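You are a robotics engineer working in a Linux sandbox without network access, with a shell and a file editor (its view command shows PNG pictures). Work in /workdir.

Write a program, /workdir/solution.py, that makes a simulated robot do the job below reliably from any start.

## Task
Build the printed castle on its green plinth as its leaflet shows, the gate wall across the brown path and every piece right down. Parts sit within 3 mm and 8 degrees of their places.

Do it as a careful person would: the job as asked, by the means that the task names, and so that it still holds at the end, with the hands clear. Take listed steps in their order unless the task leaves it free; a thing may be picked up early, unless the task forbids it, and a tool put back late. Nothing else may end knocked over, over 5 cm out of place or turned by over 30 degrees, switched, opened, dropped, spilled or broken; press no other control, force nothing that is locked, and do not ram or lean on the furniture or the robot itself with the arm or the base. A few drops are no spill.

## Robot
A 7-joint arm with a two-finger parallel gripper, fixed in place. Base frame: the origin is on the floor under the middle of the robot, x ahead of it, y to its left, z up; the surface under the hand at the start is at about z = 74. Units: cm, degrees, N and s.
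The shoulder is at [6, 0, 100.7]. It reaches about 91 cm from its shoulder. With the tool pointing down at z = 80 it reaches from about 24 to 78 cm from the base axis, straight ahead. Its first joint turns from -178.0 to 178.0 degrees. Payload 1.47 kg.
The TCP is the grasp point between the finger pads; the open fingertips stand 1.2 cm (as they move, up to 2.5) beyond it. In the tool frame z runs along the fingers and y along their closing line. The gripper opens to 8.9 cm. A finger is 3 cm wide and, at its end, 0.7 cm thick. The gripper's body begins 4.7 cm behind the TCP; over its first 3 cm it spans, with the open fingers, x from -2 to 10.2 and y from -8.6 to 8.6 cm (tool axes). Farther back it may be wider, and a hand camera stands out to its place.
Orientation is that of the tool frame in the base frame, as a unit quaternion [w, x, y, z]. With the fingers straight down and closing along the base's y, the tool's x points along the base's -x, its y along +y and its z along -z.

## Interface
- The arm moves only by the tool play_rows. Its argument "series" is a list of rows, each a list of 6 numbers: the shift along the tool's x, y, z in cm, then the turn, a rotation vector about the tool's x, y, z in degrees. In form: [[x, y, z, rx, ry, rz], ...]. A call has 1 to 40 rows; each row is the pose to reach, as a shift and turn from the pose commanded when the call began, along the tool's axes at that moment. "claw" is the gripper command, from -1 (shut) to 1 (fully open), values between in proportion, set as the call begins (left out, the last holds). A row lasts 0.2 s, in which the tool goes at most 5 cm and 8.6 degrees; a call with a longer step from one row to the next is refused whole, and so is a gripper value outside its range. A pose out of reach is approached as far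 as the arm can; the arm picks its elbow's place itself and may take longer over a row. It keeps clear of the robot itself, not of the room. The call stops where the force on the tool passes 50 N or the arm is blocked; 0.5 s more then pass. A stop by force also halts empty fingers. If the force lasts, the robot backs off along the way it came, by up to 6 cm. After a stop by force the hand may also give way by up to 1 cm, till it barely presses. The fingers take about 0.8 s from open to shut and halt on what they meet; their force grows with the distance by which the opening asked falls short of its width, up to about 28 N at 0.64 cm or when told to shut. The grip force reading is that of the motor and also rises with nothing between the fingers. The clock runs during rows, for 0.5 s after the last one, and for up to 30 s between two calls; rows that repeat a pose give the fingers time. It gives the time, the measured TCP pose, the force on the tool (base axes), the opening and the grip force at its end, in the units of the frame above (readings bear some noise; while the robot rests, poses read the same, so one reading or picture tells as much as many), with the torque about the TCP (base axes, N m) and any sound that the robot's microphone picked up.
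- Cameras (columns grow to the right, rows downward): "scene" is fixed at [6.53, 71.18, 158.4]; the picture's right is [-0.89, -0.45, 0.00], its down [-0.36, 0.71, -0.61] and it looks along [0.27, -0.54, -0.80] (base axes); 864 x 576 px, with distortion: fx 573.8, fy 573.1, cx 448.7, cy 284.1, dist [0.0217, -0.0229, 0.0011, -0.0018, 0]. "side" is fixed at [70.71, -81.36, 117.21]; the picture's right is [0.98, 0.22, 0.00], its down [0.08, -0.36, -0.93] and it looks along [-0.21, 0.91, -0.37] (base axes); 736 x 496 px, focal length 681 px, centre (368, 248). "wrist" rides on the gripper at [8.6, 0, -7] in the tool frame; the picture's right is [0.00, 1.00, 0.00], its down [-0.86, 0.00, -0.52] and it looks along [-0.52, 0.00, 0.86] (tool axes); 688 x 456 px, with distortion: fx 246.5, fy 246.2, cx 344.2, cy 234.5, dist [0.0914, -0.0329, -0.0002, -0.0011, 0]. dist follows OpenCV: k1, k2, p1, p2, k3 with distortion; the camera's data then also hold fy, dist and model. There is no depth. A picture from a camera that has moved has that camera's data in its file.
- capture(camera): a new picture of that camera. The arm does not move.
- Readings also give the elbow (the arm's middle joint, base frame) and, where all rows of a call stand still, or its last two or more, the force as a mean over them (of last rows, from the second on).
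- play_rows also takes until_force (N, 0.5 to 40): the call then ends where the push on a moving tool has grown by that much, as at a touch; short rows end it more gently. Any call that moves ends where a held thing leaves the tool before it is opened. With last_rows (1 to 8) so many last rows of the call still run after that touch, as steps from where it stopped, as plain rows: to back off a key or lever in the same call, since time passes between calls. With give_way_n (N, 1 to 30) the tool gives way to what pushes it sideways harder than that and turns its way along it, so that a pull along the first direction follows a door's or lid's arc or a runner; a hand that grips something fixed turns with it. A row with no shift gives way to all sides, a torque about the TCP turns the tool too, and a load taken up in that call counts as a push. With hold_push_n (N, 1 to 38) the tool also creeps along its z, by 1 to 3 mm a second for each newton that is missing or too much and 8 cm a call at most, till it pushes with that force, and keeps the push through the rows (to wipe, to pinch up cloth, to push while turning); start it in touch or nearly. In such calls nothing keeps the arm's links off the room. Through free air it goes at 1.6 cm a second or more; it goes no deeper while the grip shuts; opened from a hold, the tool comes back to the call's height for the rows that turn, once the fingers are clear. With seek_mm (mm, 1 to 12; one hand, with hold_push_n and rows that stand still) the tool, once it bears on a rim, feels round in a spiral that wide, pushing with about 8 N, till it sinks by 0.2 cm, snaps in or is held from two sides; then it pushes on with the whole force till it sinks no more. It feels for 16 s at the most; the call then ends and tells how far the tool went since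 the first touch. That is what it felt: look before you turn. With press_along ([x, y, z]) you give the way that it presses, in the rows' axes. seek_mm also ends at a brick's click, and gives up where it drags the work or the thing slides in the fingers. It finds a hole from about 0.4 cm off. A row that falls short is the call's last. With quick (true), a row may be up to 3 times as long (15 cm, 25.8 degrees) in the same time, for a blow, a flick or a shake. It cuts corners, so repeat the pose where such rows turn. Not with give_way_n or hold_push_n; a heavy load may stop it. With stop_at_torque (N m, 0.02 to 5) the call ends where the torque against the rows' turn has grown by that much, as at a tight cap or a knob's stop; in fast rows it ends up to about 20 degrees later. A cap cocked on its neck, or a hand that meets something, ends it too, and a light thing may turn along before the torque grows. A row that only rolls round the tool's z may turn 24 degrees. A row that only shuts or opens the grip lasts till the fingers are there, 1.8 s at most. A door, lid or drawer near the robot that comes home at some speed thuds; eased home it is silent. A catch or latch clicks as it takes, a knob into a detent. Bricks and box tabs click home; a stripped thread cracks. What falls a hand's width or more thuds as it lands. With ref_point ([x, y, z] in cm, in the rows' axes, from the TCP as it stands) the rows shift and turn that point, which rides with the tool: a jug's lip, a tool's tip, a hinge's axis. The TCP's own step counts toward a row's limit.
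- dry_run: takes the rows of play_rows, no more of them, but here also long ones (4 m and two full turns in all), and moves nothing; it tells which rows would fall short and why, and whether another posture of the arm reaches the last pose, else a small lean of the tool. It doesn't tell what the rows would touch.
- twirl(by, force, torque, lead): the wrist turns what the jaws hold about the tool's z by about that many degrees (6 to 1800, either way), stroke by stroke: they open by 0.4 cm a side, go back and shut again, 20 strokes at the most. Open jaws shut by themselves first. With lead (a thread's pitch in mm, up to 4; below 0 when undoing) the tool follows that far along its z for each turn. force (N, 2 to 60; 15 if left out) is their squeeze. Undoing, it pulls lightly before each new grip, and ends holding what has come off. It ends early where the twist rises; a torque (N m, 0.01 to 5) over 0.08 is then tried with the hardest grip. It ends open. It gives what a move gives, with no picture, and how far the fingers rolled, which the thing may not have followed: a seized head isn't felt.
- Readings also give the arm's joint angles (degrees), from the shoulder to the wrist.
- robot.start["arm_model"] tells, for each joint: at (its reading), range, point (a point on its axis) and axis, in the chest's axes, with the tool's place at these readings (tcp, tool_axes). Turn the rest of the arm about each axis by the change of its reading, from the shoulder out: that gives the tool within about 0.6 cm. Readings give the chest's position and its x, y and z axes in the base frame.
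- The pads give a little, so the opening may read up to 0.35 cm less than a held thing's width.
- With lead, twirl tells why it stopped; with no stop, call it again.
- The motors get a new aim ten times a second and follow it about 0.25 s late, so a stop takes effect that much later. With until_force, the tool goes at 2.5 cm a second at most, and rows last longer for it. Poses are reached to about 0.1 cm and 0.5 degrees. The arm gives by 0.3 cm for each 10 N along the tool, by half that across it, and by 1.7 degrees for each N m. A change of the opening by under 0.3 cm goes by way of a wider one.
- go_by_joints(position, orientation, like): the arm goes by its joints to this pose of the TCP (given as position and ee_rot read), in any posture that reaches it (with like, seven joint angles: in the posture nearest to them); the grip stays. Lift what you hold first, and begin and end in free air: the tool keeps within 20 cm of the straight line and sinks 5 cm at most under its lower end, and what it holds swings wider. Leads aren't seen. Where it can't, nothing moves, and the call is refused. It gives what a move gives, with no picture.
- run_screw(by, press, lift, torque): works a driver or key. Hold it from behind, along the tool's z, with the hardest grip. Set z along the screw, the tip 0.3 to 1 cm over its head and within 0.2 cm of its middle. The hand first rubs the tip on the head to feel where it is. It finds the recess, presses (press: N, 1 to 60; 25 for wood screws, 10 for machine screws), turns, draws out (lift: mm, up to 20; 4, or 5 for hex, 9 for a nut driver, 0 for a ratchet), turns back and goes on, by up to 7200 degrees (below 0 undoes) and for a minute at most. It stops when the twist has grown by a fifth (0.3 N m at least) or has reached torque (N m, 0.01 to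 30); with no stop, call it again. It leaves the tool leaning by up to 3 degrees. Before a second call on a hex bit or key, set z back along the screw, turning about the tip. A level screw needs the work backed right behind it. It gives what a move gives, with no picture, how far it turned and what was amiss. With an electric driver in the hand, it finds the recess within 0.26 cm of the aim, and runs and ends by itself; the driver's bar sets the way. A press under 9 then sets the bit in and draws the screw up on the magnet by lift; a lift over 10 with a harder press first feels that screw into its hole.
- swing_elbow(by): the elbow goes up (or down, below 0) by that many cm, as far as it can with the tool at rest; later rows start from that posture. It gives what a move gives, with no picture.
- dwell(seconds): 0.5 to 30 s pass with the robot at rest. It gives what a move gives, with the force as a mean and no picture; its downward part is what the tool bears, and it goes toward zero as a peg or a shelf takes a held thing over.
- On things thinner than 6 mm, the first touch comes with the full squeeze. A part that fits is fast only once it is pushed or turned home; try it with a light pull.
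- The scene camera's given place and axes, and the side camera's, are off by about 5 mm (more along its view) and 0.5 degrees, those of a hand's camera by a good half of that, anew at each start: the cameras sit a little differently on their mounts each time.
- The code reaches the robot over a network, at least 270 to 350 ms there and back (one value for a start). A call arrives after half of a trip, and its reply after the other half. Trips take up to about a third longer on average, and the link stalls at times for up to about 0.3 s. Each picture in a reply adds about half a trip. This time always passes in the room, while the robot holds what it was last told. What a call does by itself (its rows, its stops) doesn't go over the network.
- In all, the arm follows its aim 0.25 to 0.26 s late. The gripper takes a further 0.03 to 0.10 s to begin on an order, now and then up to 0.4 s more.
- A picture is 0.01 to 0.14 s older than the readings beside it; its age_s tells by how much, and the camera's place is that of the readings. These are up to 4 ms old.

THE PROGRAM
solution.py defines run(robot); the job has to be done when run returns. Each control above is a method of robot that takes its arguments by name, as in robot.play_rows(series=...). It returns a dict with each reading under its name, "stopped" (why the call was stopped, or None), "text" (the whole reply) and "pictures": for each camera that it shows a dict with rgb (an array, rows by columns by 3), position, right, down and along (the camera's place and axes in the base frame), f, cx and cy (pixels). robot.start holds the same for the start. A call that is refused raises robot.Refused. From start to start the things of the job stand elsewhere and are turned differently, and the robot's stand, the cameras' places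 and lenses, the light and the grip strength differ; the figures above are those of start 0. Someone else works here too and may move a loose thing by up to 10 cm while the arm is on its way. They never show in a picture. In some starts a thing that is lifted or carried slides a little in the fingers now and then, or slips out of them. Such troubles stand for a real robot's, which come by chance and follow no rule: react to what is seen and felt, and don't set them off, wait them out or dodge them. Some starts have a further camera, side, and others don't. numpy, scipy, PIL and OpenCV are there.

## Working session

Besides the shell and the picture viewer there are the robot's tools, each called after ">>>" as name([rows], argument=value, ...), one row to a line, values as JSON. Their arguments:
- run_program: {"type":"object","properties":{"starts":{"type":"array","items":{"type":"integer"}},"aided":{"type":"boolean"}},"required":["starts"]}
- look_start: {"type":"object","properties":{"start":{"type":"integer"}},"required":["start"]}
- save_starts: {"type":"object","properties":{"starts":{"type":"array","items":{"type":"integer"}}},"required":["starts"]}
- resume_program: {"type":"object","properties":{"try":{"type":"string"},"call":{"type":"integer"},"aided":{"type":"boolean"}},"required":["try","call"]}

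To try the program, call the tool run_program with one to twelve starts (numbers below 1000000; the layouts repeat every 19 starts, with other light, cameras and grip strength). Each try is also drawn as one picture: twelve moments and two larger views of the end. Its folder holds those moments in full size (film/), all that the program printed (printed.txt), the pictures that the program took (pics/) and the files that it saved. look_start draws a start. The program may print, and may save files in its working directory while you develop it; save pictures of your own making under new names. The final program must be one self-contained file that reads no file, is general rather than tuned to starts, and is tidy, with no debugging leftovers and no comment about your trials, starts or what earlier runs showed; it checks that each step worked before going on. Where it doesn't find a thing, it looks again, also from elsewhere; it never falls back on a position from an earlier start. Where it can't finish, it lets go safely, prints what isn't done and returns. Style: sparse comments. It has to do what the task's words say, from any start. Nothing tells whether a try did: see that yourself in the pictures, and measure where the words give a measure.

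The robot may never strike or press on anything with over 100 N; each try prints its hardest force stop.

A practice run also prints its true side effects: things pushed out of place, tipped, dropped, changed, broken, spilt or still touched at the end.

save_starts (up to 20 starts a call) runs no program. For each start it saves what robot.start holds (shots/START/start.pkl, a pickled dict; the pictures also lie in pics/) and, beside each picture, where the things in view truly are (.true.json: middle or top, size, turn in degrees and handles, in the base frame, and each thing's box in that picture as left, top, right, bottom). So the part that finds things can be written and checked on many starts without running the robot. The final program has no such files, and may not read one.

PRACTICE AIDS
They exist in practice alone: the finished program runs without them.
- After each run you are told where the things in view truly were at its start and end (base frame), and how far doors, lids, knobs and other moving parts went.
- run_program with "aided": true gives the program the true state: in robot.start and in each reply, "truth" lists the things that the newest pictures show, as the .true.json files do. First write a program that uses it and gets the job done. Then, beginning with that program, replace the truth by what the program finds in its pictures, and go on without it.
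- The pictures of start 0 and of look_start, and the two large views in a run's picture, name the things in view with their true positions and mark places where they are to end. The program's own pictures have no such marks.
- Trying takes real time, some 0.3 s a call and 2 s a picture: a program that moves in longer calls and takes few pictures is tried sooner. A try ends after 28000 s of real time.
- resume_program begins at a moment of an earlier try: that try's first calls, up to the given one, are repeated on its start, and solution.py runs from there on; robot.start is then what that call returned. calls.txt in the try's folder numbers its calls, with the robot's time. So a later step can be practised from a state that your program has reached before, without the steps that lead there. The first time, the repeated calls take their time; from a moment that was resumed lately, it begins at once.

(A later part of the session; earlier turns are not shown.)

```bash
cd /workdir; cat dev/src/c_vision.py
```

```text
# ---------------------------------------------------------------- pictures

HAND_CAMERA = Pose(np.array([[0, 1, 0], [-0.856, 0, -0.517], [-0.517, 0, 0.856]]).T, [8.6, 0, -7])
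BODY_ROWS = 44  # the gripper's body fills the picture's last rows

TINT_AXES = np.float32([[-0.45, 0.89, 0], [-0.44, -1.34, 1], [0.89, 0.45, 0]])
# Name, share, mean tint and its spread.
COLOURS = [
    ("wood", 5, (0, 0, 0.02), (0.025, 0.015, 0.08)),
    ("wood", 2, (-0.04, 0.01, -0.25), (0.04, 0.02, 0.2)),
    ("wood", 1, (0, 0.02, -1.3), (0.08, 0.05, 0.35)),
    ("grey", 0.2, (0.13, 0, -0.88), (0.1, 0.035, 0.3)),
    ("grey", 0.4, (0.14, -0.01, -0.46), (0.056, 0.027, 0.18)),
    ("grey", 0.8, (0.3, 0.02, -0.2), (0.055, 0.025, 0.18)),
    ("white", 0.7, (0.24, 0, 0.2), (0.04, 0.02, 0.12)),
    ("white", 0.15, (0.1, -0.01, -0.15), (0.06, 0.022, 0.18)),
    ("cream", 0.2, (0.15, -0.03, 0.22), (0.04, 0.02, 0.14)),
    ("blue", 0.3, (0.63, -0.06, -0.84), (0.14, 0.06, 0.24)),
    ("red", 0.2, (-0.2, 0.5, -0.95), (0.13, 0.09, 0.22)),
    ("yellow", 0.1, (-0.75, -0.32, -0.13), (0.24, 0.1, 0.22)),
    ("green", 1, (0.09, -0.37, -0.12), (0.04, 0.045, 0.14)),
    ("brown", 0.1, (-0.22, 0.16, -0.8), (0.1, 0.05, 0.25)),
]


class View:
    """A picture of the hand camera, with the camera's pose."""

    def __init__(self, picture, opening, mount):
        u, _, vt = np.linalg.svd(np.c_[picture["right"], picture["down"], picture["along"]])
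        self.reading = Pose(u @ vt, picture["position"])
        self.camera = self.reading * mount
        self.tool = self.reading * HAND_CAMERA.inv()
        self.hand = fingers(opening, self.tool)
        self.focal = np.array([picture["f"], picture.get("fy", picture["f"])])
        self.centre = np.array([picture["cx"], picture["cy"]])
        self.dist = np.array(picture.get("dist", [0] * 5), float)
        self.rgb = picture["rgb"].astype(np.float32)
        self.size = np.array(self.rgb.shape[1::-1])
        self.tones = self.rgb @ np.float32([[1 / 3, 1.5, 0.5], [1 / 3, -1.5, 0.5], [1 / 3, 0, -1]])

    def tint(self):
        """Coolness, redness and log brightness of each pixel, less those of the bench near it."""
        tone = np.log(cv2.GaussianBlur(self.rgb, (0, 0), 0.7) + 4) @ TINT_AXES
        small = tone[::8, ::8]
        warm = small[(abs(small[..., 0] + 0.4) < 0.25) & (abs(small[..., 1]) < 0.15)]
        warm = warm if len(warm) > 50 else small.reshape(-1, 3)
        bench = np.median(warm[warm[:, 2] > np.percentile(warm[:, 2], 90) - 0.45], axis=0)
        local = bench
        for _ in range(3):
            wood = np.float32((abs(small - local) < (0.08, 0.05, 0.3)).all(2))[..., None]
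            sums = cv2.GaussianBlur(np.dstack([wood * small, wood]), (0, 0), 7)
            local = (sums[..., :3] + 0.02 * bench) / (sums[..., 3:] + 0.02)
        return tone - cv2.resize(local, tone.shape[1::-1])

    def colours(self):
        """For each colour, how likely each pixel has it."""
        tint = np.moveaxis(self.tint, 2, 0).copy()
        maps = {}
        for name, share, mean, spread in COLOURS:
            gap = sum(((t - m) / s) ** 2 for t, m, s in zip(tint, mean, spread))
            maps[name] = maps.get(name, 0) + share / float(np.prod(spread)) * (1 + gap / 9) ** -6
        total = sum(maps.values()) + 0.05
        panel = cv2.morphologyEx(tint[2], cv2.MORPH_CLOSE, np.ones((7, 7)))
        beams = np.float32((panel - tint[2] > 0.25) & (panel > -0.6))
        maps["timber"] = maps["wood"] * cv2.morphologyEx(beams, cv2.MORPH_CLOSE, np.ones((15, 15)))
        maps["wood"] = maps["wood"] - maps["timber"]
        return {name: np.uint8(255 * m / total) for name, m in maps.items()}

    def grain(self):
        """The edges' directions (as doubled angles) times their saturated strength."""
        smooth = cv2.GaussianBlur(self.tones, (0, 0), 0.8)
        x, y = (cv2.Sobel(smooth, -1, *d) / 8 / (smooth[..., :1] + 20) for d in ((1, 0), (0, 1)))
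        xx, yy, xy = (x * x).sum(2), (y * y).sum(2), (x * y).sum(2)
        return np.dstack([xx - yy, 2 * xy]) / (xx + yy + 0.04 ** 2)[..., None]

    def share(self, names):
        return sum(self.colours[name] / np.float32(255) for name in names)

    def project(self, points):
        q = self.camera.local(points)
        x, y = q[:, :2].T / np.maximum(q[:, 2], np.hypot(q[:, 0], q[:, 1]) / 10 + 1e-6)
        k1, k2, p1, p2, k3 = self.dist
        r2 = np.minimum(x * x + y * y, 3.5)
        gain = 1 + r2 * (k1 + r2 * (k2 + r2 * k3))
        return np.stack([x * gain + 2 * p1 * x * y + p2 * (r2 + 2 * x * x),
                         y * gain + 2 * p2 * x * y + p1 * (r2 + 2 * y * y)], 1) * self.focal + self.centre

    def inside(self, pixels, margin=4):
        return ((pixels > margin) & (pixels < self.size - (margin + 1, BODY_ROWS))).all(1)

    def sees(self, point):
        point = np.reshape(point, (1, 3))
        return self.inside(self.project(point))[0] and not self.hand.hides(self.camera.t, point)[0]

    def outline(self, part):
        """The window of the picture that holds a part, and the part's mask in it."""
        shape = part.kind.shape
        pixels = self.project(part.pose(shape.corners))
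        low = np.clip(pixels.min(0), 0, self.size - 1).astype(int)
        high = np.clip(pixels.max(0) + 2, low + 1, self.size).astype(int)
        mask = np.zeros((high - low)[::-1], np.uint8)
        for piece in np.split(((pixels - low) * 8).astype(np.int32), shape.splits):
            cv2.fillConvexPoly(mask, cv2.convexHull(piece), 1, shift=3)
        return np.s_[low[1]:high[1], low[0]:high[0]], mask > 0

    def cover(self, parts, margin=0):
        covered = np.zeros(self.size[::-1], np.uint8)
        for part in parts:
            if self.camera.local(part.middle)[2] > 0:
                window, mask = self.outline(part)
                covered[window] |= mask
        return cv2.dilate(covered, np.ones((2 * margin + 1,) * 2, np.uint8)) > 0


def edge_points(part, view, others):
    """Points on the edges of a part that the view shows, and the edges' directions."""
    shape, eye = part.kind.shape, view.camera.t
    towards = part.pose.local(eye) - shape.edges[:, 0]
    first, second = ((towards * shape.edges[:, k]).sum(1) > 0 for k in (2, 3))
    edges = shape.edges[(first != second) | (first & second & shape.sharp)]
    a, b = part.pose(edges[:, 0]), part.pose(edges[:, 1])
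    length = np.linalg.norm(view.project(a) - view.project(b), axis=1)
    counts = np.clip(np.round(length / 3), length > 0.8, 50).astype(int)
    index = np.repeat(np.arange(len(a)), counts)
    share = (np.arange(len(index)) - (np.cumsum(counts) - counts)[index] + 0.5) / counts[index]
    points = a[index] + (b - a)[index] * share[:, None]
    seen = view.inside(view.project(points)) & (view.camera.local(points)[:, 2] > 3)
    for other in [view.hand, part] + [p for p in others if p is not part]:
        if seen.any():
            seen[seen] = ~other.hides(eye, points[seen])
    return points[seen], unit(b - a)[index[seen]]


def edge_pixels(view, points, directions):
    """The points' pixels, how these move per cm, and the edges' directions in the picture."""
    pixels = view.project(points)
    slopes = np.stack([view.project(points + 1e-3 * a) - pixels for a in np.eye(3)], 2) / 1e-3
    return pixels, slopes, unit(np.einsum("nij,nj->ni", slopes, directions))


def edge_offsets(view, points, directions, reach):
    """For each point: pixels to the picture's edge, its weight, and pixels per cm of motion."""
    pixels, slopes, tangent = edge_pixels(view, points, directions)
    normal = tangent[:, ::-1] * [1, -1]
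    steps = np.arange(-reach - 1.5, reach + 1.6, 0.5)
    profile = 0
    for side in (-1, 0, 1):
        at = np.float32((pixels + side * tangent)[:, None] + steps[:, None] * normal[:, None])
        profile += cv2.remap(view.tones, at, None, cv2.INTER_CUBIC, borderMode=cv2.BORDER_REPLICATE) / 3
    contrast = np.linalg.norm(profile[:, 2:] - profile[:, :-2], axis=2)
    contrast /= profile[:, :, 0].mean(1, keepdims=True) + 20
    before, here, after = contrast[:, :-2], contrast[:, 1:-1], contrast[:, 2:]
    steps = steps[2:-2]
    score = ((here >= after) & (here > before)) * np.minimum(here, 0.12)
    score = score * np.exp(-0.5 * (steps / (0.6 * reach)) ** 2)
    best = np.arange(len(points)), score.argmax(1)
    a, b, c = before[best], here[best], after[best]
    offset = steps[best[1]] + np.clip(0.25 * (a - c) / np.minimum(a - 2 * b + c, -1e-6), -0.5, 0.5)
    weight = np.clip((b - 0.015) / 0.04, 0, 1) * (score[best] > 0)
    weight *= np.clip(1 - (offset / reach) ** 2, 0, 1) ** 2
    return offset, weight, np.einsum("ni,nij->nj", normal, slopes)


def twist_rows(frame, points, slopes):
    """Pixels per cm and per degree of a motion along and about the frame's axes."""
    return np.c_[slopes @ frame.R, np.radians(np.cross(points - frame.t, slopes)) @ frame.R]


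def twist(x):
    return Pose(rot(x[3:]), x[:3])


ON_BENCH = (1, 1, 0, 0, 0, 15)
ANYWHERE = (1, 1, 1, 15, 15, 15)
FINE = (2.5, 1.5, 1.5)
COARSE = (5, 4) + FINE
WIDE = (18, 14, 11, 9, 7, 6) + COARSE


def fit(parts, views, others=(), freedom=ON_BENCH, frame=None, reaches=COARSE, emphasis=None):
    """Moves parts as one body onto their edges in the views.

    freedom is how far they may be off, along and about the axes of frame. Returns the motion,
    the share of the edges that was found, and the number of edge points in view.
    """
    frame = frame or Pose(None, parts[0].middle)
    spread = np.maximum(freedom, 1e-4)
    x, starts, others = np.zeros(6), [p.pose for p in parts], [*parts, *others]
    motion, found, count = Pose(), 0.0, 0
    for turn, reach in enumerate(reaches):
        if turn % 2 == 0:
            edges = [(p, v, *edge_points(p, v, others)) for p in parts for v in views]
            sampled = motion
        H, g, found, count = np.diag(spread ** -2.0), -x / spread ** 2, 0.0, 0
        since = motion * sampled.inv()
        for part, view, points, directions in edges:
            if len(points):
                points = since(points)
                offset, weight, slopes = edge_offsets(view, points, directions @ since.R.T, reach)
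                J = twist_rows(Pose(frame.R, motion(frame.t)), points, slopes)
                found, count = found + weight.sum(), count + len(weight)
                weight = weight * (emphasis or {}).get(part, 1.0) / 4
                H, g = H + J.T @ (J * weight[:, None]), g + J.T @ (weight * offset)
        x += np.linalg.solve(H, g)
        motion = frame * twist(x) * frame.inv()
        for part, start in zip(parts, starts):
            part.pose = motion * start
    return motion, found / max(count, 1), count


def scan(part, views, others, span, turn, frame=None):
    """Moves a part to where most of its edges meet the pictures' own.

    It shifts by up to span in the frame's x and y, and turns by up to turn about its z.
    """
    if not views:
        return
    shape, start = part.kind.shape, part.pose
    frame = frame or Pose(None, part.middle)
    step = 0.006 * np.mean([np.linalg.norm(view.camera.t - part.middle) for view in views])
    line = np.linspace(-span, span, min(2 * int(span / step) + 1, 25))
    grid = np.array(list(itertools.product(line, line))) @ frame.R[:, :2].T
    count = min(int(np.radians(turn) * min(shape.radius, 3 if turn > 20 else 20) / step), 8)
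    results = []
    for angle in np.linspace(-turn, turn, 2 * count + 1) if count else [0]:
        part.pose = frame * Pose(rot_z(angle)) * frame.inv() * start
        total, points_seen = np.zeros(len(grid)), 20
        for view in views:
            points, directions = edge_points(part, view, others)
            if len(points):
                pixels, slopes, tangent = edge_pixels(view, points, directions)
                at = np.float32(pixels[:, None] + grid @ slopes.transpose(0, 2, 1))
                x, y = tangent.T
                grain = cv2.remap(view.grain, at, None, cv2.INTER_LINEAR)
                total += (y * y - x * x) @ grain[..., 0] - (2 * x * y) @ grain[..., 1]
                points_seen += len(points)
        results.append((total.max() / points_seen, part.pose.shifted(grid[total.argmax()])))
    part.pose = max(results, key=lambda result: result[0])[1]


def calibrate(plinth, views, others):
    """Finds how the camera sits on its mount, and the plinth's pose, from views all round."""
    spread = np.array([0.6] * 6 + [2, 2, 1e-4, 1e-4, 1e-4, 10])
    x, start = np.zeros(12), plinth.pose
    for reach in WIDE + FINE:
        H, g, found = np.diag(spread ** -2.0), -x / spread ** 2, []
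        for view in views:
            points, directions = edge_points(plinth, view, others)
            if len(points):
                offset, weight, slopes = edge_offsets(view, points, directions, reach)
                J = np.c_[-twist_rows(view.camera, points, slopes),
                          twist_rows(plinth.pose, points, slopes)]
                H, g = H + J.T @ (J * weight[:, None]), g + J.T @ (weight * offset)
                found.extend(weight)
        x += np.linalg.solve(H, g)
        plinth.pose = start * twist(x[6:])
        for view in views:
            view.camera = view.reading * twist(x[:6])
    return twist(x[:6]), np.mean(found or [0])
```

```bash
cd /workdir; cat dev/src/d_search.py dev/src/d_tumbled.py
```

```text
# ---------------------------------------------------------------- finding parts

@functools.cache
def template(kind, step):
    """Points within a standing part, and points just round it."""
    corners = kind.shape.corners
    span = np.abs(corners[:, :2]).max() + 3 * step
    line = np.arange(-span, span, step / 2)
    grid = np.stack(np.meshgrid(line, line, np.arange(0.4, corners[:, 2].max(), 1.6 * step)), -1)
    within = np.stack([kind.shape.hides(UP * 500, grid[:, :, k].reshape(-1, 3))
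                       for k in range(grid.shape[2])], -1).reshape(grid.shape[:3])
    near, far = (ndimage.binary_dilation(within, np.ones((3, 3, 1)), n) for n in (1, 4))
    pick = np.random.default_rng(0).permutation
    return pick(grid[within])[:150], pick(grid[far & ~near])[:150]


def evidence(view, kind):
    return view.share(kind.colours) - 1.5 * view.share(["wood"])


def hull(kind, views, masks, low, shape, step):
    """For each cell of a block of space, how much it looks like the kind in all views."""
    cells = low + np.indices(shape).reshape(3, -1).T * [step, step, 1.6 * step]
    total, seen = np.zeros(len(cells)), np.zeros(len(cells))
    for view, mask in zip(views, masks):
        pixels = view.project(cells)
        index = np.nonzero(view.inside(pixels, 1))[0]
        u, v = np.round(pixels[index]).astype(int).T
        free = ~mask[v, u]
        total[index[free]] += evidence(view, kind)[v[free], u[free]]
        seen[index[free]] += 1
    return np.clip(total / np.maximum(seen, min(2, len(views))), -0.5, 1).reshape(shape)


def candidates(kind, views, masks, area):
    """Rough standing poses at which the pictures' colours match the kind's shape, best first."""
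    step = 0.5 if kind.shape.radius < 10 else 1.0
    low = np.array([*area[0], TABLE_Z + 0.4])
    shape = np.ceil((area[1] - area[0]) / step).astype(int)
    floor = hull(kind, views, masks, low + UP * 0.8, (*shape, 1), step)[..., 0]
    blobs, count = ndimage.label(ndimage.binary_dilation(floor > 0.05, iterations=2))
    inner, outer = template(kind, step)
    yaws = np.arange(0, kind.period, min(30, 60 * step / np.hypot(*inner[:, :2].T).max()))
    found = []
    for label in range(1, count + 1):
        cells = np.argwhere(blobs == label)
        if floor[tuple(cells.T)].clip(0).sum() * step ** 2 < kind.shape.radius ** 2 / 30:
            continue
        pad = int(2 * kind.shape.radius / step) + 5
        corner = cells.min(0) - pad
        size = (*(np.ptp(cells, axis=0) + 2 * pad), int(kind.shape.height / (1.6 * step)) + 2)
        space = hull(kind, views, masks, low + [*corner * step, 0], size, step)
        cells = np.c_[cells - corner, np.zeros(len(cells), int)]
        strides = np.array([size[1] * size[2], size[2], 1])

        def mean(points, yaw):
            shifts = np.round((points @ rot_z(yaw).T - UP * 0.4) / [step, step, 1.6 * step])
            index = (cells @ strides)[:, None] + (shifts.astype(int) @ strides)
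            return space.take(index, mode="clip").mean(1)

        scores = [mean(inner, yaw) - 0.7 * np.maximum(mean(outer, yaw), -0.3) for yaw in yaws]
        best, scores = np.argmax(scores, 0), np.max(scores, 0)
        while scores.max() > 0.25:
            i = scores.argmax()
            x, y = low[:2] + (cells[i, :2] + corner) * step
            found.append((scores[i], flat(x, y, TABLE_Z, yaws[best[i]])))
            scores[np.linalg.norm(cells - cells[i], axis=1) < 6] = 0
    return sorted(found, key=lambda item: -item[0])


def fill(part, views, masks):
    """How well the colours within a part's outline suit it."""
    total = count = 0
    for view, mask in zip(views, masks):
        window, outline = view.outline(part)
        outline &= ~mask[window]
        total += (view.share(part.kind.colours)[window][outline]).sum()
        count += outline.sum()
    return total / max(count, 1)


def overlap(a, b):
    """Whether two parts claim the same room."""
    if np.linalg.norm(a.middle - b.middle) > a.kind.shape.radius + b.kind.shape.radius:
        return False
    for p, q in ((a, b), (b, a)):
        core = p.middle + 0.7 * (p.skin[::5] - p.middle)
        if (q.hides(q.middle + UP * 500, core) & q.hides(q.middle - UP * 500, core)).mean() > 0.1:
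            return True
    return False


def fits(part, pose):
    """Whether a part is at a pose, but for small errors and turns that don't show."""
    error = pose.inv() * part.pose
    return (np.linalg.norm(error.t) < 0.3 and error.tilt < 4
            and abs(wrap(error.yaw, part.kind.period)) < 7)


def nearest_views(part, views, count):
    showing = [view for view in views if view.sees(part.middle)]
    return sorted(showing, key=lambda view: np.linalg.norm(view.camera.t - part.middle))[:count]


def best_fit(part, starts, *args, **options):
    """Fits a part from several poses and keeps the best; returns the share of its edges found."""
    results = []
    for part.pose in starts:
        _, edges, points = fit([part], *args, **options)
        results.append((edges * (points > 25), part.pose))
    edges, part.pose = max(results, key=lambda result: result[0])
    return edges


def locate(part, views, others, span=1.0):
    """Measures a loose part near its pose; returns the share of its edges that was found."""
    any_turn = part.kind.period <= 90 and part.kind is not TURRET and part.standing and span > 0.5
    scan(part, views[:3], others, span, part.kind.period / 2 if any_turn else 12 * span)
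    shifts = (0, -1, 1, -2, 2) if part.kind is WALL else (0,)  # its crenels repeat
    return best_fit(part, [part.pose * flat(x, 0, 0) for x in shifts], views, others, reaches=FINE)


def find(wanted, views, area, known):
    """Looks in an area for so many standing parts of each kind, apart from the known ones."""
    found = []
    for least in (0.62, 0.53):
        masks = [view.cover([view.hand, *known, *found], 2) for view in views]
        guesses = []
        for kind, count in wanted.items():
            if sum(part.kind is kind for part in found) < count:
                guesses += [(score, Part(kind, pose))
                            for score, pose in candidates(kind, views, masks, area)[:30]]
        for score, part in sorted(guesses, key=lambda item: -item[0]):
            others = [*known, *found]
            if (sum(p.kind is part.kind for p in found) < wanted[part.kind]
                    and not any(overlap(part, other) for other in others)):
                edges = locate(part, nearest_views(part, views, 5), others)
                trace("candidate", part.kind.name, part.pose, score, edges, 0, fill(part, views, masks))
                if edges > least and fill(part, views, masks) > 0.35:
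                    found.append(part)
    return found


def find_plinth(views, area, least=0.6):
    masks = [view.cover([view.hand], 2) for view in views]
    for score, pose in candidates(PLINTH, views, masks, area)[:1]:
        if score > least:
            plinth = Part(PLINTH, pose)
            fit([plinth], views, reaches=WIDE)
            return plinth
    return None


def find_leaflet(views, area, known):
    """The leaning leaflet, found by its lower edge and its white face; None if there is none."""
    masks = [view.cover([view.hand, *known], 2) for view in views]
    paper = [(2 * view.share(LEAFLET.colours) - 1 - view.share(["wood"])) * ~mask
             for view, mask in zip(views, masks)]

    def whiteness(pose):
        outlines = [view.outline(Part(LEAFLET, pose)) for view in views]
        return sum((image[window][::3, ::3] * inside[::3, ::3]).sum()
                   for image, (window, inside) in zip(paper, outlines))

    guesses = [pose * flat(0, 0, 0, side) * flat(0, -2.5, 0) for side in (0, 180)
               for _, pose in candidates(LEAFLET_FOOT, views, masks, area)[:40]]
    steps = np.array(list(itertools.product((0, -1, 1), repeat=3))) * [1, 1, 2]
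    for pose in sorted(guesses, key=whiteness, reverse=True)[:3]:
        for size in (4, 4, 4, 2, 2, 1, 0.5):
            pose = max((pose * flat(x, y, 0, turn) for x, y, turn in size * steps), key=whiteness)
        leaflet = Part(LEAFLET, pose)
        near = sorted(views, key=lambda view: np.linalg.norm(view.camera.t - leaflet.middle))[:8]
        edges = fit([leaflet], near, known, (3, 3, 0, 0, 0, 15), reaches=WIDE)[1]
        trace("candidate", "leaflet", leaflet.pose, whiteness(pose) / 1e5, edges, 0, fill(leaflet, views, masks))
        if edges > 0.35 and fill(leaflet, views, masks) > 0.6:
            return leaflet
    return None


def tints_at(points, normal, part, views, others):
    """Mean tint of a patch on a part, for each view that shows the patch."""
    result = []
    for view in views:
        pixels = view.project(points)
        seen = view.inside(pixels) & (unit(view.camera.t - points) @ normal > 0.2)
        for other in [view.hand, *others]:
            if other is not part:
                seen &= ~other.hides(view.camera.t, points)
        if seen.mean() > 0.6:
            u, v = np.round(pixels[seen]).astype(int).T
            result.append(view.tint[v, u].mean(0))
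    return np.reshape(result, (-1, 3))


def path_side(plinth, views, others):
    """The quarter turn after which the path runs along the plinth's -y, or None."""
    patch = np.array([[x, -y, 1.6] for x in (-0.7, 0, 0.7) for y in range(4, 10)])
    redness = []
    for angle in (0, 90, 180, 270):
        tints = tints_at(plinth.pose(patch @ rot_z(angle).T), UP, plinth, views, others)
        redness.append(np.median(tints[:, 1]) if len(tints) else -1)
    return 90 * int(np.argmax(redness)) if max(redness) > -0.18 else None


def door_warmth(wall, views, others):
    """How warm in colour the middle of a wall's face looks: above zero for the gate's door."""
    tints = []
    for side in (-1, 1):
        patch = np.array([[x, 0.7 * side, z] for x in (-0.6, 0, 0.6) for z in (0.8, 1.4, 2.0)])
        tints.extend(tints_at(wall.pose(patch), side * wall.pose.R[:, 1], wall, views, others))
    return float(np.median([red - cool for cool, red, _ in tints])) if tints else 0.0


def face_windows(turret, views):
    """Turns a turret's pose so that its dark windows lie on its axes."""
    angles = np.arange(0, 360, 2)
    normals = arc(1, 0, 358, 180) @ turret.pose.R[:, :2].T
    darkness = np.zeros(45)
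    for view in views:
        rings = [turret.pose(UP * z) + 1.8 * normals for z in (1.35, 1.55, 1.75)]
        blue = np.log(np.mean([cv2.remap(view.rgb[..., 2], np.float32(view.project(ring))[None], None,
                                         cv2.INTER_LINEAR)[0] for ring in rings], 0) + 4)
        blue = ndimage.uniform_filter1d(blue, 5, mode="wrap")
        dip = np.minimum(np.roll(blue, 7), np.roll(blue, -7)) - blue
        facing = (unit(view.camera.t - rings[1]) * normals).sum(1)
        seen = view.inside(view.project(rings[1])) & ~view.hand.hides(view.camera.t, rings[1])
        weight = seen * facing.clip(0) / np.linalg.norm(view.camera.t - turret.middle) ** 2
        darkness += (dip.clip(0) * weight).reshape(4, 45).sum(0)
    turret.pose = turret.pose * Pose(rot_z(wrap(angles[darkness.argmax()], 90)))


def face_pennant(flag, views):
    """Turns a flag's pose so that its pennant lies where the pictures are yellow."""
    def yellowness(pose):
        outlines = [(view.colours["yellow"], *view.outline(Part(FLAG, pose))) for view in views]
        return sum((yellow[window][inside] - 80.0).sum() for yellow, window, inside in outlines)

    flag.pose = max((flag.pose * Pose(rot_z(angle)) for angle in range(0, 360, 4)), key=yellowness)


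def ground(views, area, known):
    """Points where a part could lie, spots well within the bench, and points on other jobs' things."""
    xs, ys = (np.arange(a, b, 0.7) for a, b in area.T)
    cells = np.array(list(itertools.product(xs, ys, [TABLE_Z])))
    votes = np.zeros((3, len(cells)))
    for view in views:
        pixels = view.project(cells + UP * 0.3)
        index = np.nonzero(view.inside(pixels))[0]
        u, v = np.round(pixels[index]).astype(int).T
        free = ~view.cover([view.hand, *known], 4)[v, u]
        wood, bright = view.share(["wood", "timber"])[v, u], view.tint[v, u, 2] > -0.6
        votes[:, index] += free * np.array([np.ones(len(u)), wood * bright, (1 - wood) * bright])
    seen, bare, strewn = votes
    under, behind = np.zeros((2, len(cells)), bool)
    for part in known:
        local, corners = part.pose.local(cells)[:, :2], part.kind.shape.corners[:, :2]
        if part.kind is LEAFLET:
            behind |= (abs(local[:, 0]) < 21) & (local[:, 1] > 3)
        else:
            under |= (abs(local) < abs(corners).max(0) + 1.5).all(1)
    bench = (under | (bare > 0.6 * np.maximum(seen, 1)) & ~behind).reshape(len(xs), -1)
    room = ndimage.distance_transform_edt(ndimage.binary_closing(bench, iterations=2)) * 0.7
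    patches = ndimage.label(room > 1.5)[0].ravel()
    top = np.isin(patches, patches[under]) & (patches > 0)
    rim = ConvexHull([part.middle[:2] for part in known]).equations
    near = (cells[:, :2] @ rim[:, :2].T + rim[:, 2]).max(1) < 8
    spots = cells[top & near & (room.ravel() > 6.5)][::7]
    return cells[top], spots, cells[strewn > 0.8 * np.maximum(seen, 2)] + UP * 1.8




# ---------------------------------------------------------------- finding fallen parts

MARGIN = 100  # pixels round a painted picture


def alike(kind, parts):
    return [part for part in parts if part.kind.resembles(kind)]


def paint(view, kind, known):
    """Above zero where a picture has the kind's colours, and zero where that tells nothing."""
    shade = ["grey"] * ("white" in kind.colours)
    image = 2 * view.share({*kind.colours, *shade}) - 1
    covered = view.cover([part for part in known if part.kind is not PLINTH])
    image[covered] = np.maximum(image[covered], -0.3)
    image[view.cover([view.hand, *alike(kind, known)], 1)] = 0
    image[-BODY_ROWS:] = 0
    return np.pad(image, MARGIN)


def match_outline(part, views, paints, span):
    """Shifts a part to where its outlines hold the most paint; returns how much, in cm2."""
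    shifts = (np.indices((9, 9, 9)).reshape(3, -1).T - 4) * span / 4
    total = 20 * np.minimum(part.levels[0] + shifts[:, 2] - TABLE_Z + span / 4, 0)
    for view, image in zip(views, paints):
        (rows, columns), mask = view.outline(part)
        moves = view.project(part.middle + shifts) - view.project(part.middle[None])
        moves = np.clip(np.round(moves), -MARGIN, MARGIN).astype(int)
        (left, top), (right, bottom) = moves.min(0) + MARGIN, moves.max(0) + MARGIN
        patch = image[rows.start + top:rows.stop + bottom, columns.start + left:columns.stop + right]
        sums = cv2.matchTemplate(patch, np.float32(mask), cv2.TM_CCORR)
        scale = max(view.camera.local(part.middle)[2], 0) / view.focal[0]
        total += sums[tuple((moves - moves.min(0)).T[::-1])] * scale ** 2 / len(views)
    part.pose = part.pose.shifted(shifts[total.argmax()])
    return total.max()


def attitudes(kind):
    """Rotations about 30 degrees apart that cover all ways in which a part can lie."""
    spins = np.arange(0, kind.period, 30) if kind.grip_period else [0]
    return [rot_z(yaw) @ rot([0, tilt, 0]) @ rot_z(spin)
            for tilt in range(0, 181, 30) for spin in spins
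            for yaw in np.linspace(0, 360, max(1, round(12 * np.sin(np.radians(tilt)))), endpoint=False)]


def settle(part):
    """Rounds off a pose that is nearly level or nearly on the bench."""
    up = part.pose.R[2]
    part.pose = part.turned(swing(part.pose.R @ unit(up * (abs(up) > 0.07)), UP))
    if abs(part.levels[0] - TABLE_Z) < 0.3:
        part.pose = part.pose.raised(TABLE_Z - part.levels[0])


def fit_fallen(kind, point, views, known):
    """The best pose for a part of a kind near a point, as (share of its edges found, part)."""
    paints = [paint(view, kind, known) for view in views]

    def matched(pose, span):
        part = Part(kind, pose)
        return match_outline(part, views, paints, span), part

    def score(item):
        return item[0]

    def fitted(pose):
        probe = Part(kind, pose)
        if kind in (TOWER, BATTLEMENT):
            scan(probe, views[:4], known, 0.3, kind.period / 2, probe.pose)
        shifts = (0, -1, 1) if kind is WALL else (0,)
        edges = best_fit(probe, [probe.pose * flat(x, 0, 0) for x in shifts], views, known, ANYWHERE)
        seen, whole = (sum(len(edge_points(probe, view, others)[0]) for view in views) for others in (known, []))
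        edges *= min(1, seen / (0.3 * whole + 1))
        share = match_outline(probe, views, paints, 0) / max(max(map(score, results)), 0.1)
        trace("candidate fallen", kind.name, probe.pose, share, edges)
        return edges + 0.3 * np.clip(share, 0, 1), edges, probe

    guesses = [matched(Pose(R, point - R @ kind.shape.middle), 2.0) for R in attitudes(kind)]
    results = []
    for area, part in sorted(guesses, key=score, reverse=True)[:14]:
        for step in (16, 12, 8, 4):
            turns = step * np.vstack([np.zeros(3), np.eye(3), -np.eye(3)]) @ part.pose.R.T
            area, part = max((matched(part.turned(rot(turn)), step / 20) for turn in turns), key=score)
        results.append((area, part))
    fits = [fitted(matched(part.turned(rot(part.pose.R @ flip)), 0.8)[1].pose)
            for _, part in sorted(results, key=score, reverse=True)[:6]
            for flip in ([0, 0, 0], [180, 0, 0])]  # outlines hardly tell top from bottom
    random = np.random.default_rng(0)
    for attempt in range(30):  # in shade the colours mislead, so the edges must find their way
        fits.sort(key=score, reverse=True)
        if not 0.25 < fits[0][1] < 0.66:
            break
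        part = fits[attempt % 3][2]
        fits.append(fitted(part.turned(rot(random.normal(0, 14, 3))).shifted(random.normal(0, 0.4, 3))))
    return max(fits, key=score)[1:]


def likely_places(kind, views, area, known, bench):
    """Yields the points round which the pictures have most of a kind's colours."""
    masks = [view.cover([view.hand, *alike(kind, known)], 2) for view in views]
    step = 0.5 if np.ptp(area, axis=0).max() < 60 else 0.8
    cell, low = np.array([step, step, 1.6 * step]), np.array([*area[0], TABLE_Z + 0.4])
    top = max(part.levels[1] for part in known if part.kind is not LEAFLET) + 3
    shape = np.ceil((np.r_[area[1], top] - low) / cell).astype(int)
    space = hull(kind, views, masks, low, shape, step)
    space = ndimage.gaussian_filter(space, kind.face[2] / 7 / cell + 0.6, mode="nearest")
    cells = low + np.indices(shape).reshape(3, -1).T * cell
    beyond = cKDTree(bench[:, :2]).query(cells[::shape[2], :2])[0].reshape(*shape[:2], 1)
    space = (space - np.clip(0.15 * (beyond - 3), 0, 0.65)).ravel() - 0.005 * (cells[:, 2] - TABLE_Z)
    while space.max() > 0.2:
        near = np.linalg.norm(cells - cells[space.argmax()], axis=1) < kind.shape.radius
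        point = np.average(cells[near], 0, (space[near] - space.max() / 2).clip(0))
        trace("candidate peak", kind.name, point, space.max())
        space[near] = 0
        yield point


def identify(kinds, point, views, known):
    """The part, of one of the kinds, that lies near a point, as (share of its edges found, part)."""
    best = 0, None
    for kind in kinds:
        showing = nearest_views(Part(kind, Pose(None, point - kind.shape.middle)), views, 6)
        if len(showing) > 1 and best[0] < 0.7:
            edges, part = fit_fallen(kind, point, showing, known)
            if edges > best[0] and not any(overlap(part, other) for other in known):
                best = edges, part
    return best
```

```bash
cd /workdir; cat dev/src/e_arm.py dev/src/f_plan.py
```

```text
# ---------------------------------------------------------------- arm

class Trouble(Exception):
    """A step did not go as planned."""


class Slip(Trouble):
    """The held part has left the fingers."""


class Kinematics:
    """The arm's joints in the posture with the elbow up."""

    def __init__(self, start):
        model = start["arm_model"]
        chest = Pose(np.array(start["chest axes"], float).T, start["chest position"])
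        self.at = np.array(model["at"], float)
        self.range = np.array(model["range"], float) + [9, -9]
        self.range[3] = 34, self.range[3, 1] + 4  # neither stretched nor folded right up
        self.range[5, 0] = 8  # the wrist never straightens
        self.points = chest(model["point"])
        self.axes = np.array(model["axis"], float) @ chest.R.T
        self.axes /= np.linalg.norm(self.axes, axis=1)[:, None]
        self.tool = chest * Pose(np.array(model["tool_axes"], float).T, model["tcp"])
        self.shoulder = self.points[0]

    def forward(self, q):
        R, t, points, axes = np.eye(3), np.zeros(3), [], []
        for point, axis, turn in zip(self.points, self.axes, q - self.at):
            points.append(R @ point + t)
            axes.append(R @ axis)
            step = rot(axis * turn)
            t = t + R @ (point - step @ point)
            R = R @ step
        return Pose(R, t) * self.tool, np.array(points), np.array(axes)

    def azimuth(self, point):
        return heading(point - self.shoulder)

    def solve(self, goal, seed=None):
        """Joint angles for a tool pose, with a margin to all limits, or None."""
        if seed is None:
            az = self.azimuth(goal.t - 24 * goal.R[:, 2])
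            seed = [az, 10, 0, 100, 0, 70, wrap(az - tool_angles(goal.R)[0])]
        q = np.array(seed, float)
        free = [0, 1, 3, 4, 5, 6]
        for _ in range(25):
            pose, points, axes = self.forward(q)
            error = np.r_[goal.t - pose.t, 30 * cv2.Rodrigues(goal.R @ pose.R.T)[0].ravel()]
            if np.linalg.norm(error) < 0.1:
                return q if ((q > self.range[:, 0]) & (q < self.range[:, 1])).all() else None
            J = np.vstack([np.cross(axes, pose.t - points).T, 30 * axes.T])[:, free]
            step = np.degrees(np.linalg.solve(J.T @ J + np.eye(6), J.T @ error))
            q[free] += step * min(1.0, 30 / np.abs(step).max())
        return None


class Arm:
    def __init__(self, robot):
        self.robot = robot
        self.kin = Kinematics(robot.start)
        self.holding = 0.0  # the opening at which the fingers took hold
        self.read(robot.start)

    def read(self, reply):
        w, x, y, z = reply["ee_rot"]
        self.pose = Pose(Rotation.from_quat([x, y, z, w]).as_matrix(), reply["position"])
        self.joints = np.array(reply["joint angles"], float)
        self.opening = reply["opening"]
        self.force = np.array(reply["contact_force"], float)
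        self.stopped = reply["stopped"]
        self.reply = reply

    def play(self, poses, opening=None, **options):
        """Runs through tool poses, one a row; returns why it stopped, or None."""
        if opening is not None:
            options["claw"] = float(np.clip(2 * opening / FULL_OPENING - 1, -1, 1))
        poses = list(poses)
        while poses:
            back = self.pose.inv()
            rows = []
            for pose in poses[:40]:
                step = back * pose
                turn = rotvec(step.R)
                if np.linalg.norm(turn) > 160:
                    break
                rows.append([float(v) for v in (*step.t, *turn)])
            goal, poses = poses[len(rows) - 1], poses[len(rows):]
            try:
                self.read(self.robot.play_rows(series=rows, **options))
            except self.robot.Refused as why:
                raise Trouble(f"a move was refused ({why})") from why
            trace("play", len(rows), goal.t, self.pose.t - goal.t, options, self.reply)
            options.pop("claw", None)
            if self.holding and (self.opening < self.holding / 2
                                 or "left the tool" in (self.stopped or "")):
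                self.holding = 0.0
                raise Slip("a part slipped out of the fingers")
            if self.stopped:
                return self.stopped
            miss = goal.inv() * self.pose
            if np.linalg.norm(miss.t) > 1.5 or angle_of(miss.R) > 5:
                return "fell short"
        return None

    def line(self, start, goal, step):
        turn = rotvec(goal.R @ start.R.T)
        count = int(max(1, np.ceil(np.linalg.norm(goal.t - start.t) / step),
                        np.ceil(np.linalg.norm(turn) / 7.8)))
        return [Pose(rot(turn * s) @ start.R, start.t + (goal.t - start.t) * s)
                for s in np.arange(1, count + 1) / count]

    def move(self, *goals, step=4.5, settle=1, **options):
        poses = [self.pose]
        for goal in goals:
            poses += self.line(poses[-1], goal, step)
        return self.play(poses[1:] + poses[-1:] * settle, **options)

    def grip(self, opening, rows=3):
        return self.play([self.pose] * rows, opening)

    def jump(self, goal):
        """Goes by the joints to a pose in free air, into the elbow-up posture."""
        q = self.kin.solve(goal)
        if q is None:
            return False
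        x, y, z, w = Rotation.from_matrix(goal.R).as_quat()
        try:
            self.read(self.robot.go_by_joints(
                position=[float(v) for v in goal.t], orientation=[float(v) for v in (w, x, y, z)],
                like=[float(v) for v in q]))
        except self.robot.Refused as why:
            trace("refused", why)
            return False
        trace("jump", goal.t, q, self.reply)
        return np.abs(self.joints - q).max() < 45


# ---------------------------------------------------------------- planning

TRAVEL_Z = TABLE_Z + 10.0  # clear of any loose part
RELEASE = 1.2  # how far the fingers open to let go


@dataclass(eq=False)
class Slot:
    """A place in the castle, in the plinth's frame; the path runs along -y."""
    kind: Kind
    pose: Pose
    gate: bool = False
    part: Part = None

    @property
    def name(self):
        return "gate wall" if self.gate else self.kind.name


def leaflet_steps():
    return ([Slot(TOWER, flat(x, y, 1.6)) for x, y in CORNERS]
            + [Slot(WALL, flat(*at)) for at in ((0, 7.5, 1.6), (-7.5, 0, 1.6, 90), (7.5, 0, 1.6, 90))]
            + [Slot(WALL, flat(0, -7.5, 1.6), gate=True), Slot(KEEP, flat(0, 0, 1.6))]
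            + [Slot(BATTLEMENT, flat(x, y, 8.6)) for x, y in CORNERS]
            + [Slot(TURRET, flat(x, y, 10.1)) for x, y in CORNERS]
            + [Slot(STOREY, flat(0, 0, 8.2)), Slot(ROOF, flat(0, 0, 12)), Slot(FLAG, flat(0, 0, 16))])


@dataclass(eq=False)
class Grasp:
    tool: Pose      # in the part's frame, as the hand comes down
    held: Pose      # the same once the fingers have shut and squared the part up
    width: float
    opening: float
    cost: float
    skew: float = 0.0  # how far askew the part may stay, held by its corners

    def way_in(self, part):
        """The steepest direction from which the fingers pass the part's sides."""
        axis = part.pose.R @ self.held.R[:, 1]
        return unit(UP - axis * axis[2])


@dataclass(eq=False)
class Move:
    """A way to set a part down elsewhere; the poses are those over the origin."""
    grasp: Grasp
    cost: float
    left: int = 0          # moves still needed after it to make the part stand
    released: Pose = Pose()
    settled: Pose = Pose()


def grip_pose(kind, yaw, pitch, tips, shift=0.0):
    R = tool_axes(yaw, pitch)
    pad = np.array([shift, 0, tips - 1.2 * R[2, 2] + 1.5 * abs(R[2, 0])])
    return Pose(R, pad - (finger_reach(kind.width) - 1.2) * R[:, 2])


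@functools.cache
def building_grasps(kind):
    """Grasps with which a part can go straight into the castle."""
    grasps = []
    for yaw, pitch, (gap, cost) in itertools.product(
            np.arange(0, 360, kind.grip_period or 15), (0, -10, 10, -20, 20), ((2.2, 0), (1.2, 0.4))):
        tool = grip_pose(kind, yaw, pitch, kind.tips)
        grasps.append(Grasp(tool, tool, kind.width, kind.width + gap, cost + abs(pitch) / 8))
    return grasps


@functools.cache
def fetching_moves(kind):
    """Moves, also with leaning and skewed grasps, that bring a standing part nearer."""
    moves = []
    skews = (0, -15, 15, -30, 30) if kind.grip_period else (0,)
    rolls = (0, -15, 15, -30, 30) if kind is WALL else (0,)
    shifts = (0, -3, 3) if kind is WALL else (0,)
    for yaw, pitch, skew, roll, shift in itertools.product(
            np.arange(0, 360, kind.grip_period or 15), range(-40, 60, 10), skews, rolls, shifts):
        tips = kind.tips + abs(roll) / 30
        held = grip_pose(kind, yaw, pitch, tips, shift)
        pivot = Pose(None, [shift, -np.sign(roll) * kind.width / 2, 0])
        tool = pivot * Pose(rot_z(skew) @ rot([roll, 0, 0])) * pivot.inv() * held
        opening = min(kind.width + 1.8 + abs(skew) / 14 + abs(roll) / 6, FULL_OPENING)
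        cost = abs(pitch) / 25 + abs(skew) / 12 + abs(roll) / 10 + abs(shift) / 3
        moves.append(Move(Grasp(tool, held, kind.width, opening, cost, abs(skew) * (kind is not WALL)), cost))
    return moves


def pinches(kind, up):
    """Ways to close on a part: axes with y across it, its width, and points midway between the pads."""
    half, low, high = kind.face
    shares = np.indices((11, 11)).reshape(2, -1) / 10
    face = np.c_[half * (2 * shares[0] - 1), 0 * shares[0], low + (high - low) * shares[1]]
    spins = np.arange(0, 360, kind.grip_period) if half else heading(up) + np.arange(0, 360, 30)
    ways = [(rot_z(spin), kind.width, face @ rot_z(spin).T) for spin in spins]
    if kind is WALL:
        face = np.c_[9 * shares[0] - 4.5, 1.4 * shares[1] - 0.7, 0 * shares[0] + 2.6]
        ways += [(rot([side, 0, 0]), 5.2, face) for side in (90, -90)]
    return [way for way in ways if abs(way[0][:, 1] @ up) < 0.72]


def fingerings(kind, R, width, face):
    """Grasps with the tool's axes R that cover enough of a face."""
    middle = face.mean(0)
    x, _, z = ((face - middle) @ R).T
    for dx, dz in itertools.product(np.arange(-6, 7) * min(0.8, 0.3 + np.ptp(x) / 10),
                                    np.arange(z.min() + 0.35, z.max() + 2, 0.25 + np.ptp(z) / 25)):
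        margin = np.minimum(np.minimum(1.5 - abs(x - dx), dz - z), 3.4 - (dz - z))
        if margin.max() > 0.33:
            lever = np.hypot(x[margin > 0].mean(), z[margin > 0].mean())
            spread = np.hypot(x[margin > 0].std(), z[margin > 0].std())
            tool = Pose(R, middle + R @ [dx, 0, dz - finger_reach(width)])
            cost = 8 * max(0, 1 - margin.max()) ** 2 + lever * (0.15 + 0.25 / (spread + 0.2))
            yield Grasp(tool, tool, width, width + 1.8, cost)


def landings(kind, grasp, targets):
    """Moves that turn a gripped part about the closing line till a target direction points up."""
    boxes = hand_boxes(grasp.width + RELEASE, grasp.width)

    def lying(pitch):
        part = Part(kind, Pose(tool_axes(0, pitch) @ grasp.held.R.T))
        return part.pose.shifted(-np.r_[part.middle[:2], part.levels[0]])

    for left, target in targets:
        x, _, z = target @ grasp.held.R
        level = np.degrees(np.arctan2(x, -z))
        leans = np.linspace(0, kind.lean, 1 + int(kind.lean / 7)) if left == 0 else [0]
        for lean in leans:
            pitch = level - np.sign(level) * lean
            if -56 < pitch < 71 and lean <= abs(level):
                released = lying(pitch)
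                tool = released * grasp.held
                drop = max(0, 0.15 - lowest(tool, boxes))
                if drop <= 0.9 * (kind is FLAG) and lowest(tool, boxes[8:]) > 0.8:
                    cost = abs(pitch / 45) ** 3 + 3 * (lean / (kind.lean + 1)) ** 2 + 3 * drop
                    yield Move(grasp, grasp.cost + cost + 8 * left, left, released.raised(drop), lying(level))


@functools.cache
def righting_moves(kind, up):
    """Moves that bring a fallen part nearer to standing; up is the vertical in its own frame."""
    up, moves = unit(np.array(up)), []
    lie = Part(kind, Pose(swing(up, UP)))
    for axes, width, face in pinches(kind, up):
        side, across = axes[:, 0], axes[:, 1]
        down = unit(across * (across @ up) - up)
        targets = [(2, -down)] + [(0, UP)] * int(abs(across[2]) < 0.5)
        targets += [(1, side), (1, -side)] * (kind not in (BATTLEMENT, ROOF))
        boxes = hand_boxes(width + 1.8, width)
        for pitch in range(-50, 66, 8):
            R = np.c_[np.cross(across, down), across, down] @ rot([0, pitch, 0])
            for grasp in fingerings(kind, R, width, face):
                tool = lie.pose * grasp.tool
                if lowest(tool, boxes) > lie.levels[0] + 0.13:
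                    grasp.cost += abs(pitch / 45) ** 3 + 4 * abs(across @ up)
                    moves += landings(kind, grasp, targets)
    return moves


def moves_for(part):
    if part.standing:
        return fetching_moves(part.kind)
    return righting_moves(part.kind, tuple(np.round(part.pose.R[2], 2)))


def box_gap(tool, boxes, points):
    """The least distance of points from boxes that ride with the tool."""
    local = tool.local(points)
    local = local[((local > boxes[:, 0].min(0) - 3) & (local < boxes[:, 1].max(0) + 3)).all(1), None]
    if not len(local):
        return 3.0
    outside = np.maximum(boxes[:, 0] - local, local - boxes[:, 1]).clip(0)
    return min(3.0, float(np.sqrt((outside ** 2).sum(2).min())))


def lowest(tool, boxes):
    up = tool.R[2]
    return tool.t[2] + np.minimum(boxes[:, 0] * up, boxes[:, 1] * up).sum(1).min()


def skins(parts):
    return np.vstack([part.skin for part in parts] + [np.zeros((0, 3))])


def crowding(gap, least):
    return np.inf if gap < least else 3 * max(0.0, 1.2 - gap) + 0.1 * (3 - gap)


def cheapest(items, *stages):
    """Yields (cost, *item), cheap ones first; each stage adds a cost and runs only when needed."""
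    heap = [(cost + 0.3 * len(stages), n, 0, item) for n, (cost, item) in enumerate(items)]
    heapq.heapify(heap)
    while heap:
        cost, n, stage, item = heapq.heappop(heap)
        if stage == len(stages):
            yield cost, *item
        else:
            cost += stages[stage](*item) - 0.3
            if cost < np.inf:
                heapq.heappush(heap, (cost, n, stage + 1, item))


class Planner:
    """Chooses grasps and ways that the arm reaches and that touch nothing."""

    def __init__(self, kin):
        self.kin = kin
        self.tall = np.zeros((0, 3))
        self.clutter = np.zeros((0, 3))
        self.peaks = []     # the tops of what stands higher than a loose part
        self.failures = []  # tool poses at which a grasp went wrong

    def reaches(self, tool, seed=None):
        if np.linalg.norm(tool.t - 24 * tool.R[:, 2] - self.kin.shoulder) > 78:
            return None
        q = self.kin.solve(tool, seed)
        if q is not None and len(self.tall):
            joints = self.kin.forward(q)[1]
            forearm = np.linspace(joints[3], joints[5], 8)
            if np.linalg.norm(forearm[:, None] - self.tall, axis=2).min() < 8:
                return None
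        return q

    def strain(self, tool, top):
        """What it costs the arm to work at a pose and to rise from it to the height top."""
        q = self.reaches(tool)
        if q is None or self.reaches(tool.at_height(max(top, tool.t[2] + 3)), q) is None:
            return np.inf
        return (q[6] / 170) ** 4 + abs(q[6]) / 400 + max(0, 45 - q[3]) / 8 + max(0, q[3] - 160) / 8

    def pick_cost(self, part, grasp, points):
        tool = part.pose * grasp.tool
        boxes = hand_boxes(grasp.opening, grasp.width)
        if lowest(tool, boxes) < TABLE_Z + 0.1 or lowest(tool, boxes[[4, 9, 11, 12, 13]]) < TABLE_Z + 0.8:
            return np.inf
        cost = 0
        for height in (0, 2, 4.5) if not part.standing else (0,):
            cost = max(cost, crowding(box_gap(tool.shifted(grasp.way_in(part) * height), boxes, points),
                                      0.3 if part.standing else 0.15))
            if cost == np.inf:
                return cost
        if box_gap(tool, hand_boxes(grasp.opening), part.skin) < 0.3:
            return np.inf
        cost += 2 * max(0, 0.8 - box_gap(tool, boxes, self.clutter))
        cost += 3 * sum(np.linalg.norm(tool.t - failure.t) < 2.5 and angle_of(tool.R @ failure.R.T) < 20
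                        for failure in self.failures)
        return cost + self.strain(tool, TABLE_Z + 14)

    def place_cost(self, tool, width, points):
        boxes = hand_boxes(min(width + RELEASE, FULL_OPENING), width)
        cost = crowding(box_gap(tool, boxes, points), 0.1)
        return cost if cost == np.inf else cost + self.strain(tool, max(tool.t[2] + 8, TABLE_Z + 16))

    def polar(self, tool):
        yaw, pitch = tool_angles(tool.R)
        azimuth = self.kin.azimuth(tool.t)
        radius = np.linalg.norm((tool.t - self.kin.shoulder)[:2])
        return np.r_[azimuth, radius, tool.t[2], wrap(yaw - azimuth), pitch,
                     rotvec(tool_axes(yaw, pitch).T @ tool.R)]

    def from_polar(self, azimuth, radius, z, yaw, pitch, *rest):
        return Pose(tool_axes(azimuth + yaw, pitch) @ rot(rest or (0, 0, 0)),
                    self.kin.shoulder * [1, 1, 0] + along(azimuth, radius) + UP * z)

    def lifted(self, tool, boxes):
        """The pose raised, if need be, over the loose parts and the castle."""
        floor = max([TRAVEL_Z] + [np.interp(np.linalg.norm((tool.t - peak)[:2]), (21, 31),
                                            (peak[2] + 2.5, TRAVEL_Z)) for peak in self.peaks])
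        return tool.raised(max(0, floor - lowest(tool, boxes)))

    def route(self, start, goal, boxes):
        """Poses from start to goal, round the robot and over everything; None if there is no way."""
        a, b = self.polar(start), self.polar(goal)
        length = np.linalg.norm([np.radians(b[0] - a[0]) * max(a[1], b[1]), *(b - a)[1:3]])
        turn = np.linalg.norm([b[0] + b[3] - a[0] - a[3], *(b - a)[4:]])
        for pull, rise in ((0, 0), (0.3, 0), (0.6, 0), (1, 0), (1, 8), (1, 16)):
            count = int(max(length / 3.8, turn / 7.2, 9 * bool(pull))) + 1
            poses, q = [], None
            for share in np.arange(1, count) / count:
                point, bow = a + (b - a) * share, min(1, 3 * share, 3 - 3 * share)
                point[[1, 4]] += pull * bow * ((46, 0) - point[[1, 4]])
                pose = self.lifted(self.from_polar(*point), boxes).raised(rise * bow)
                q = self.reaches(pose, q)
                if q is None or box_gap(pose, boxes, self.tall) < 0.3 + 1.7 * bow:
                    break
                poses.append(pose)
            else:
                return poses + [goal]
        return None

    def lookout(self, point, turn, distance, steep=0):
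        """A pose from which the hand camera looks at a point, or None."""
        boxes = hand_boxes(FULL_OPENING)
        pitches = sorted((0, 15, -15, 30, -30, 45), key=lambda pitch: abs(pitch - steep))
        for pitch, further in itertools.product(pitches, (0, 6)):
            R = tool_axes(self.kin.azimuth(point) + turn, pitch)
            tool = self.lifted(Pose(R, point - R @ HAND_CAMERA(UP * (distance + further))), boxes)
            if self.strain(tool, 0) < 2 and box_gap(tool, boxes, self.tall) > 2.5:
                return tool
        return None
```

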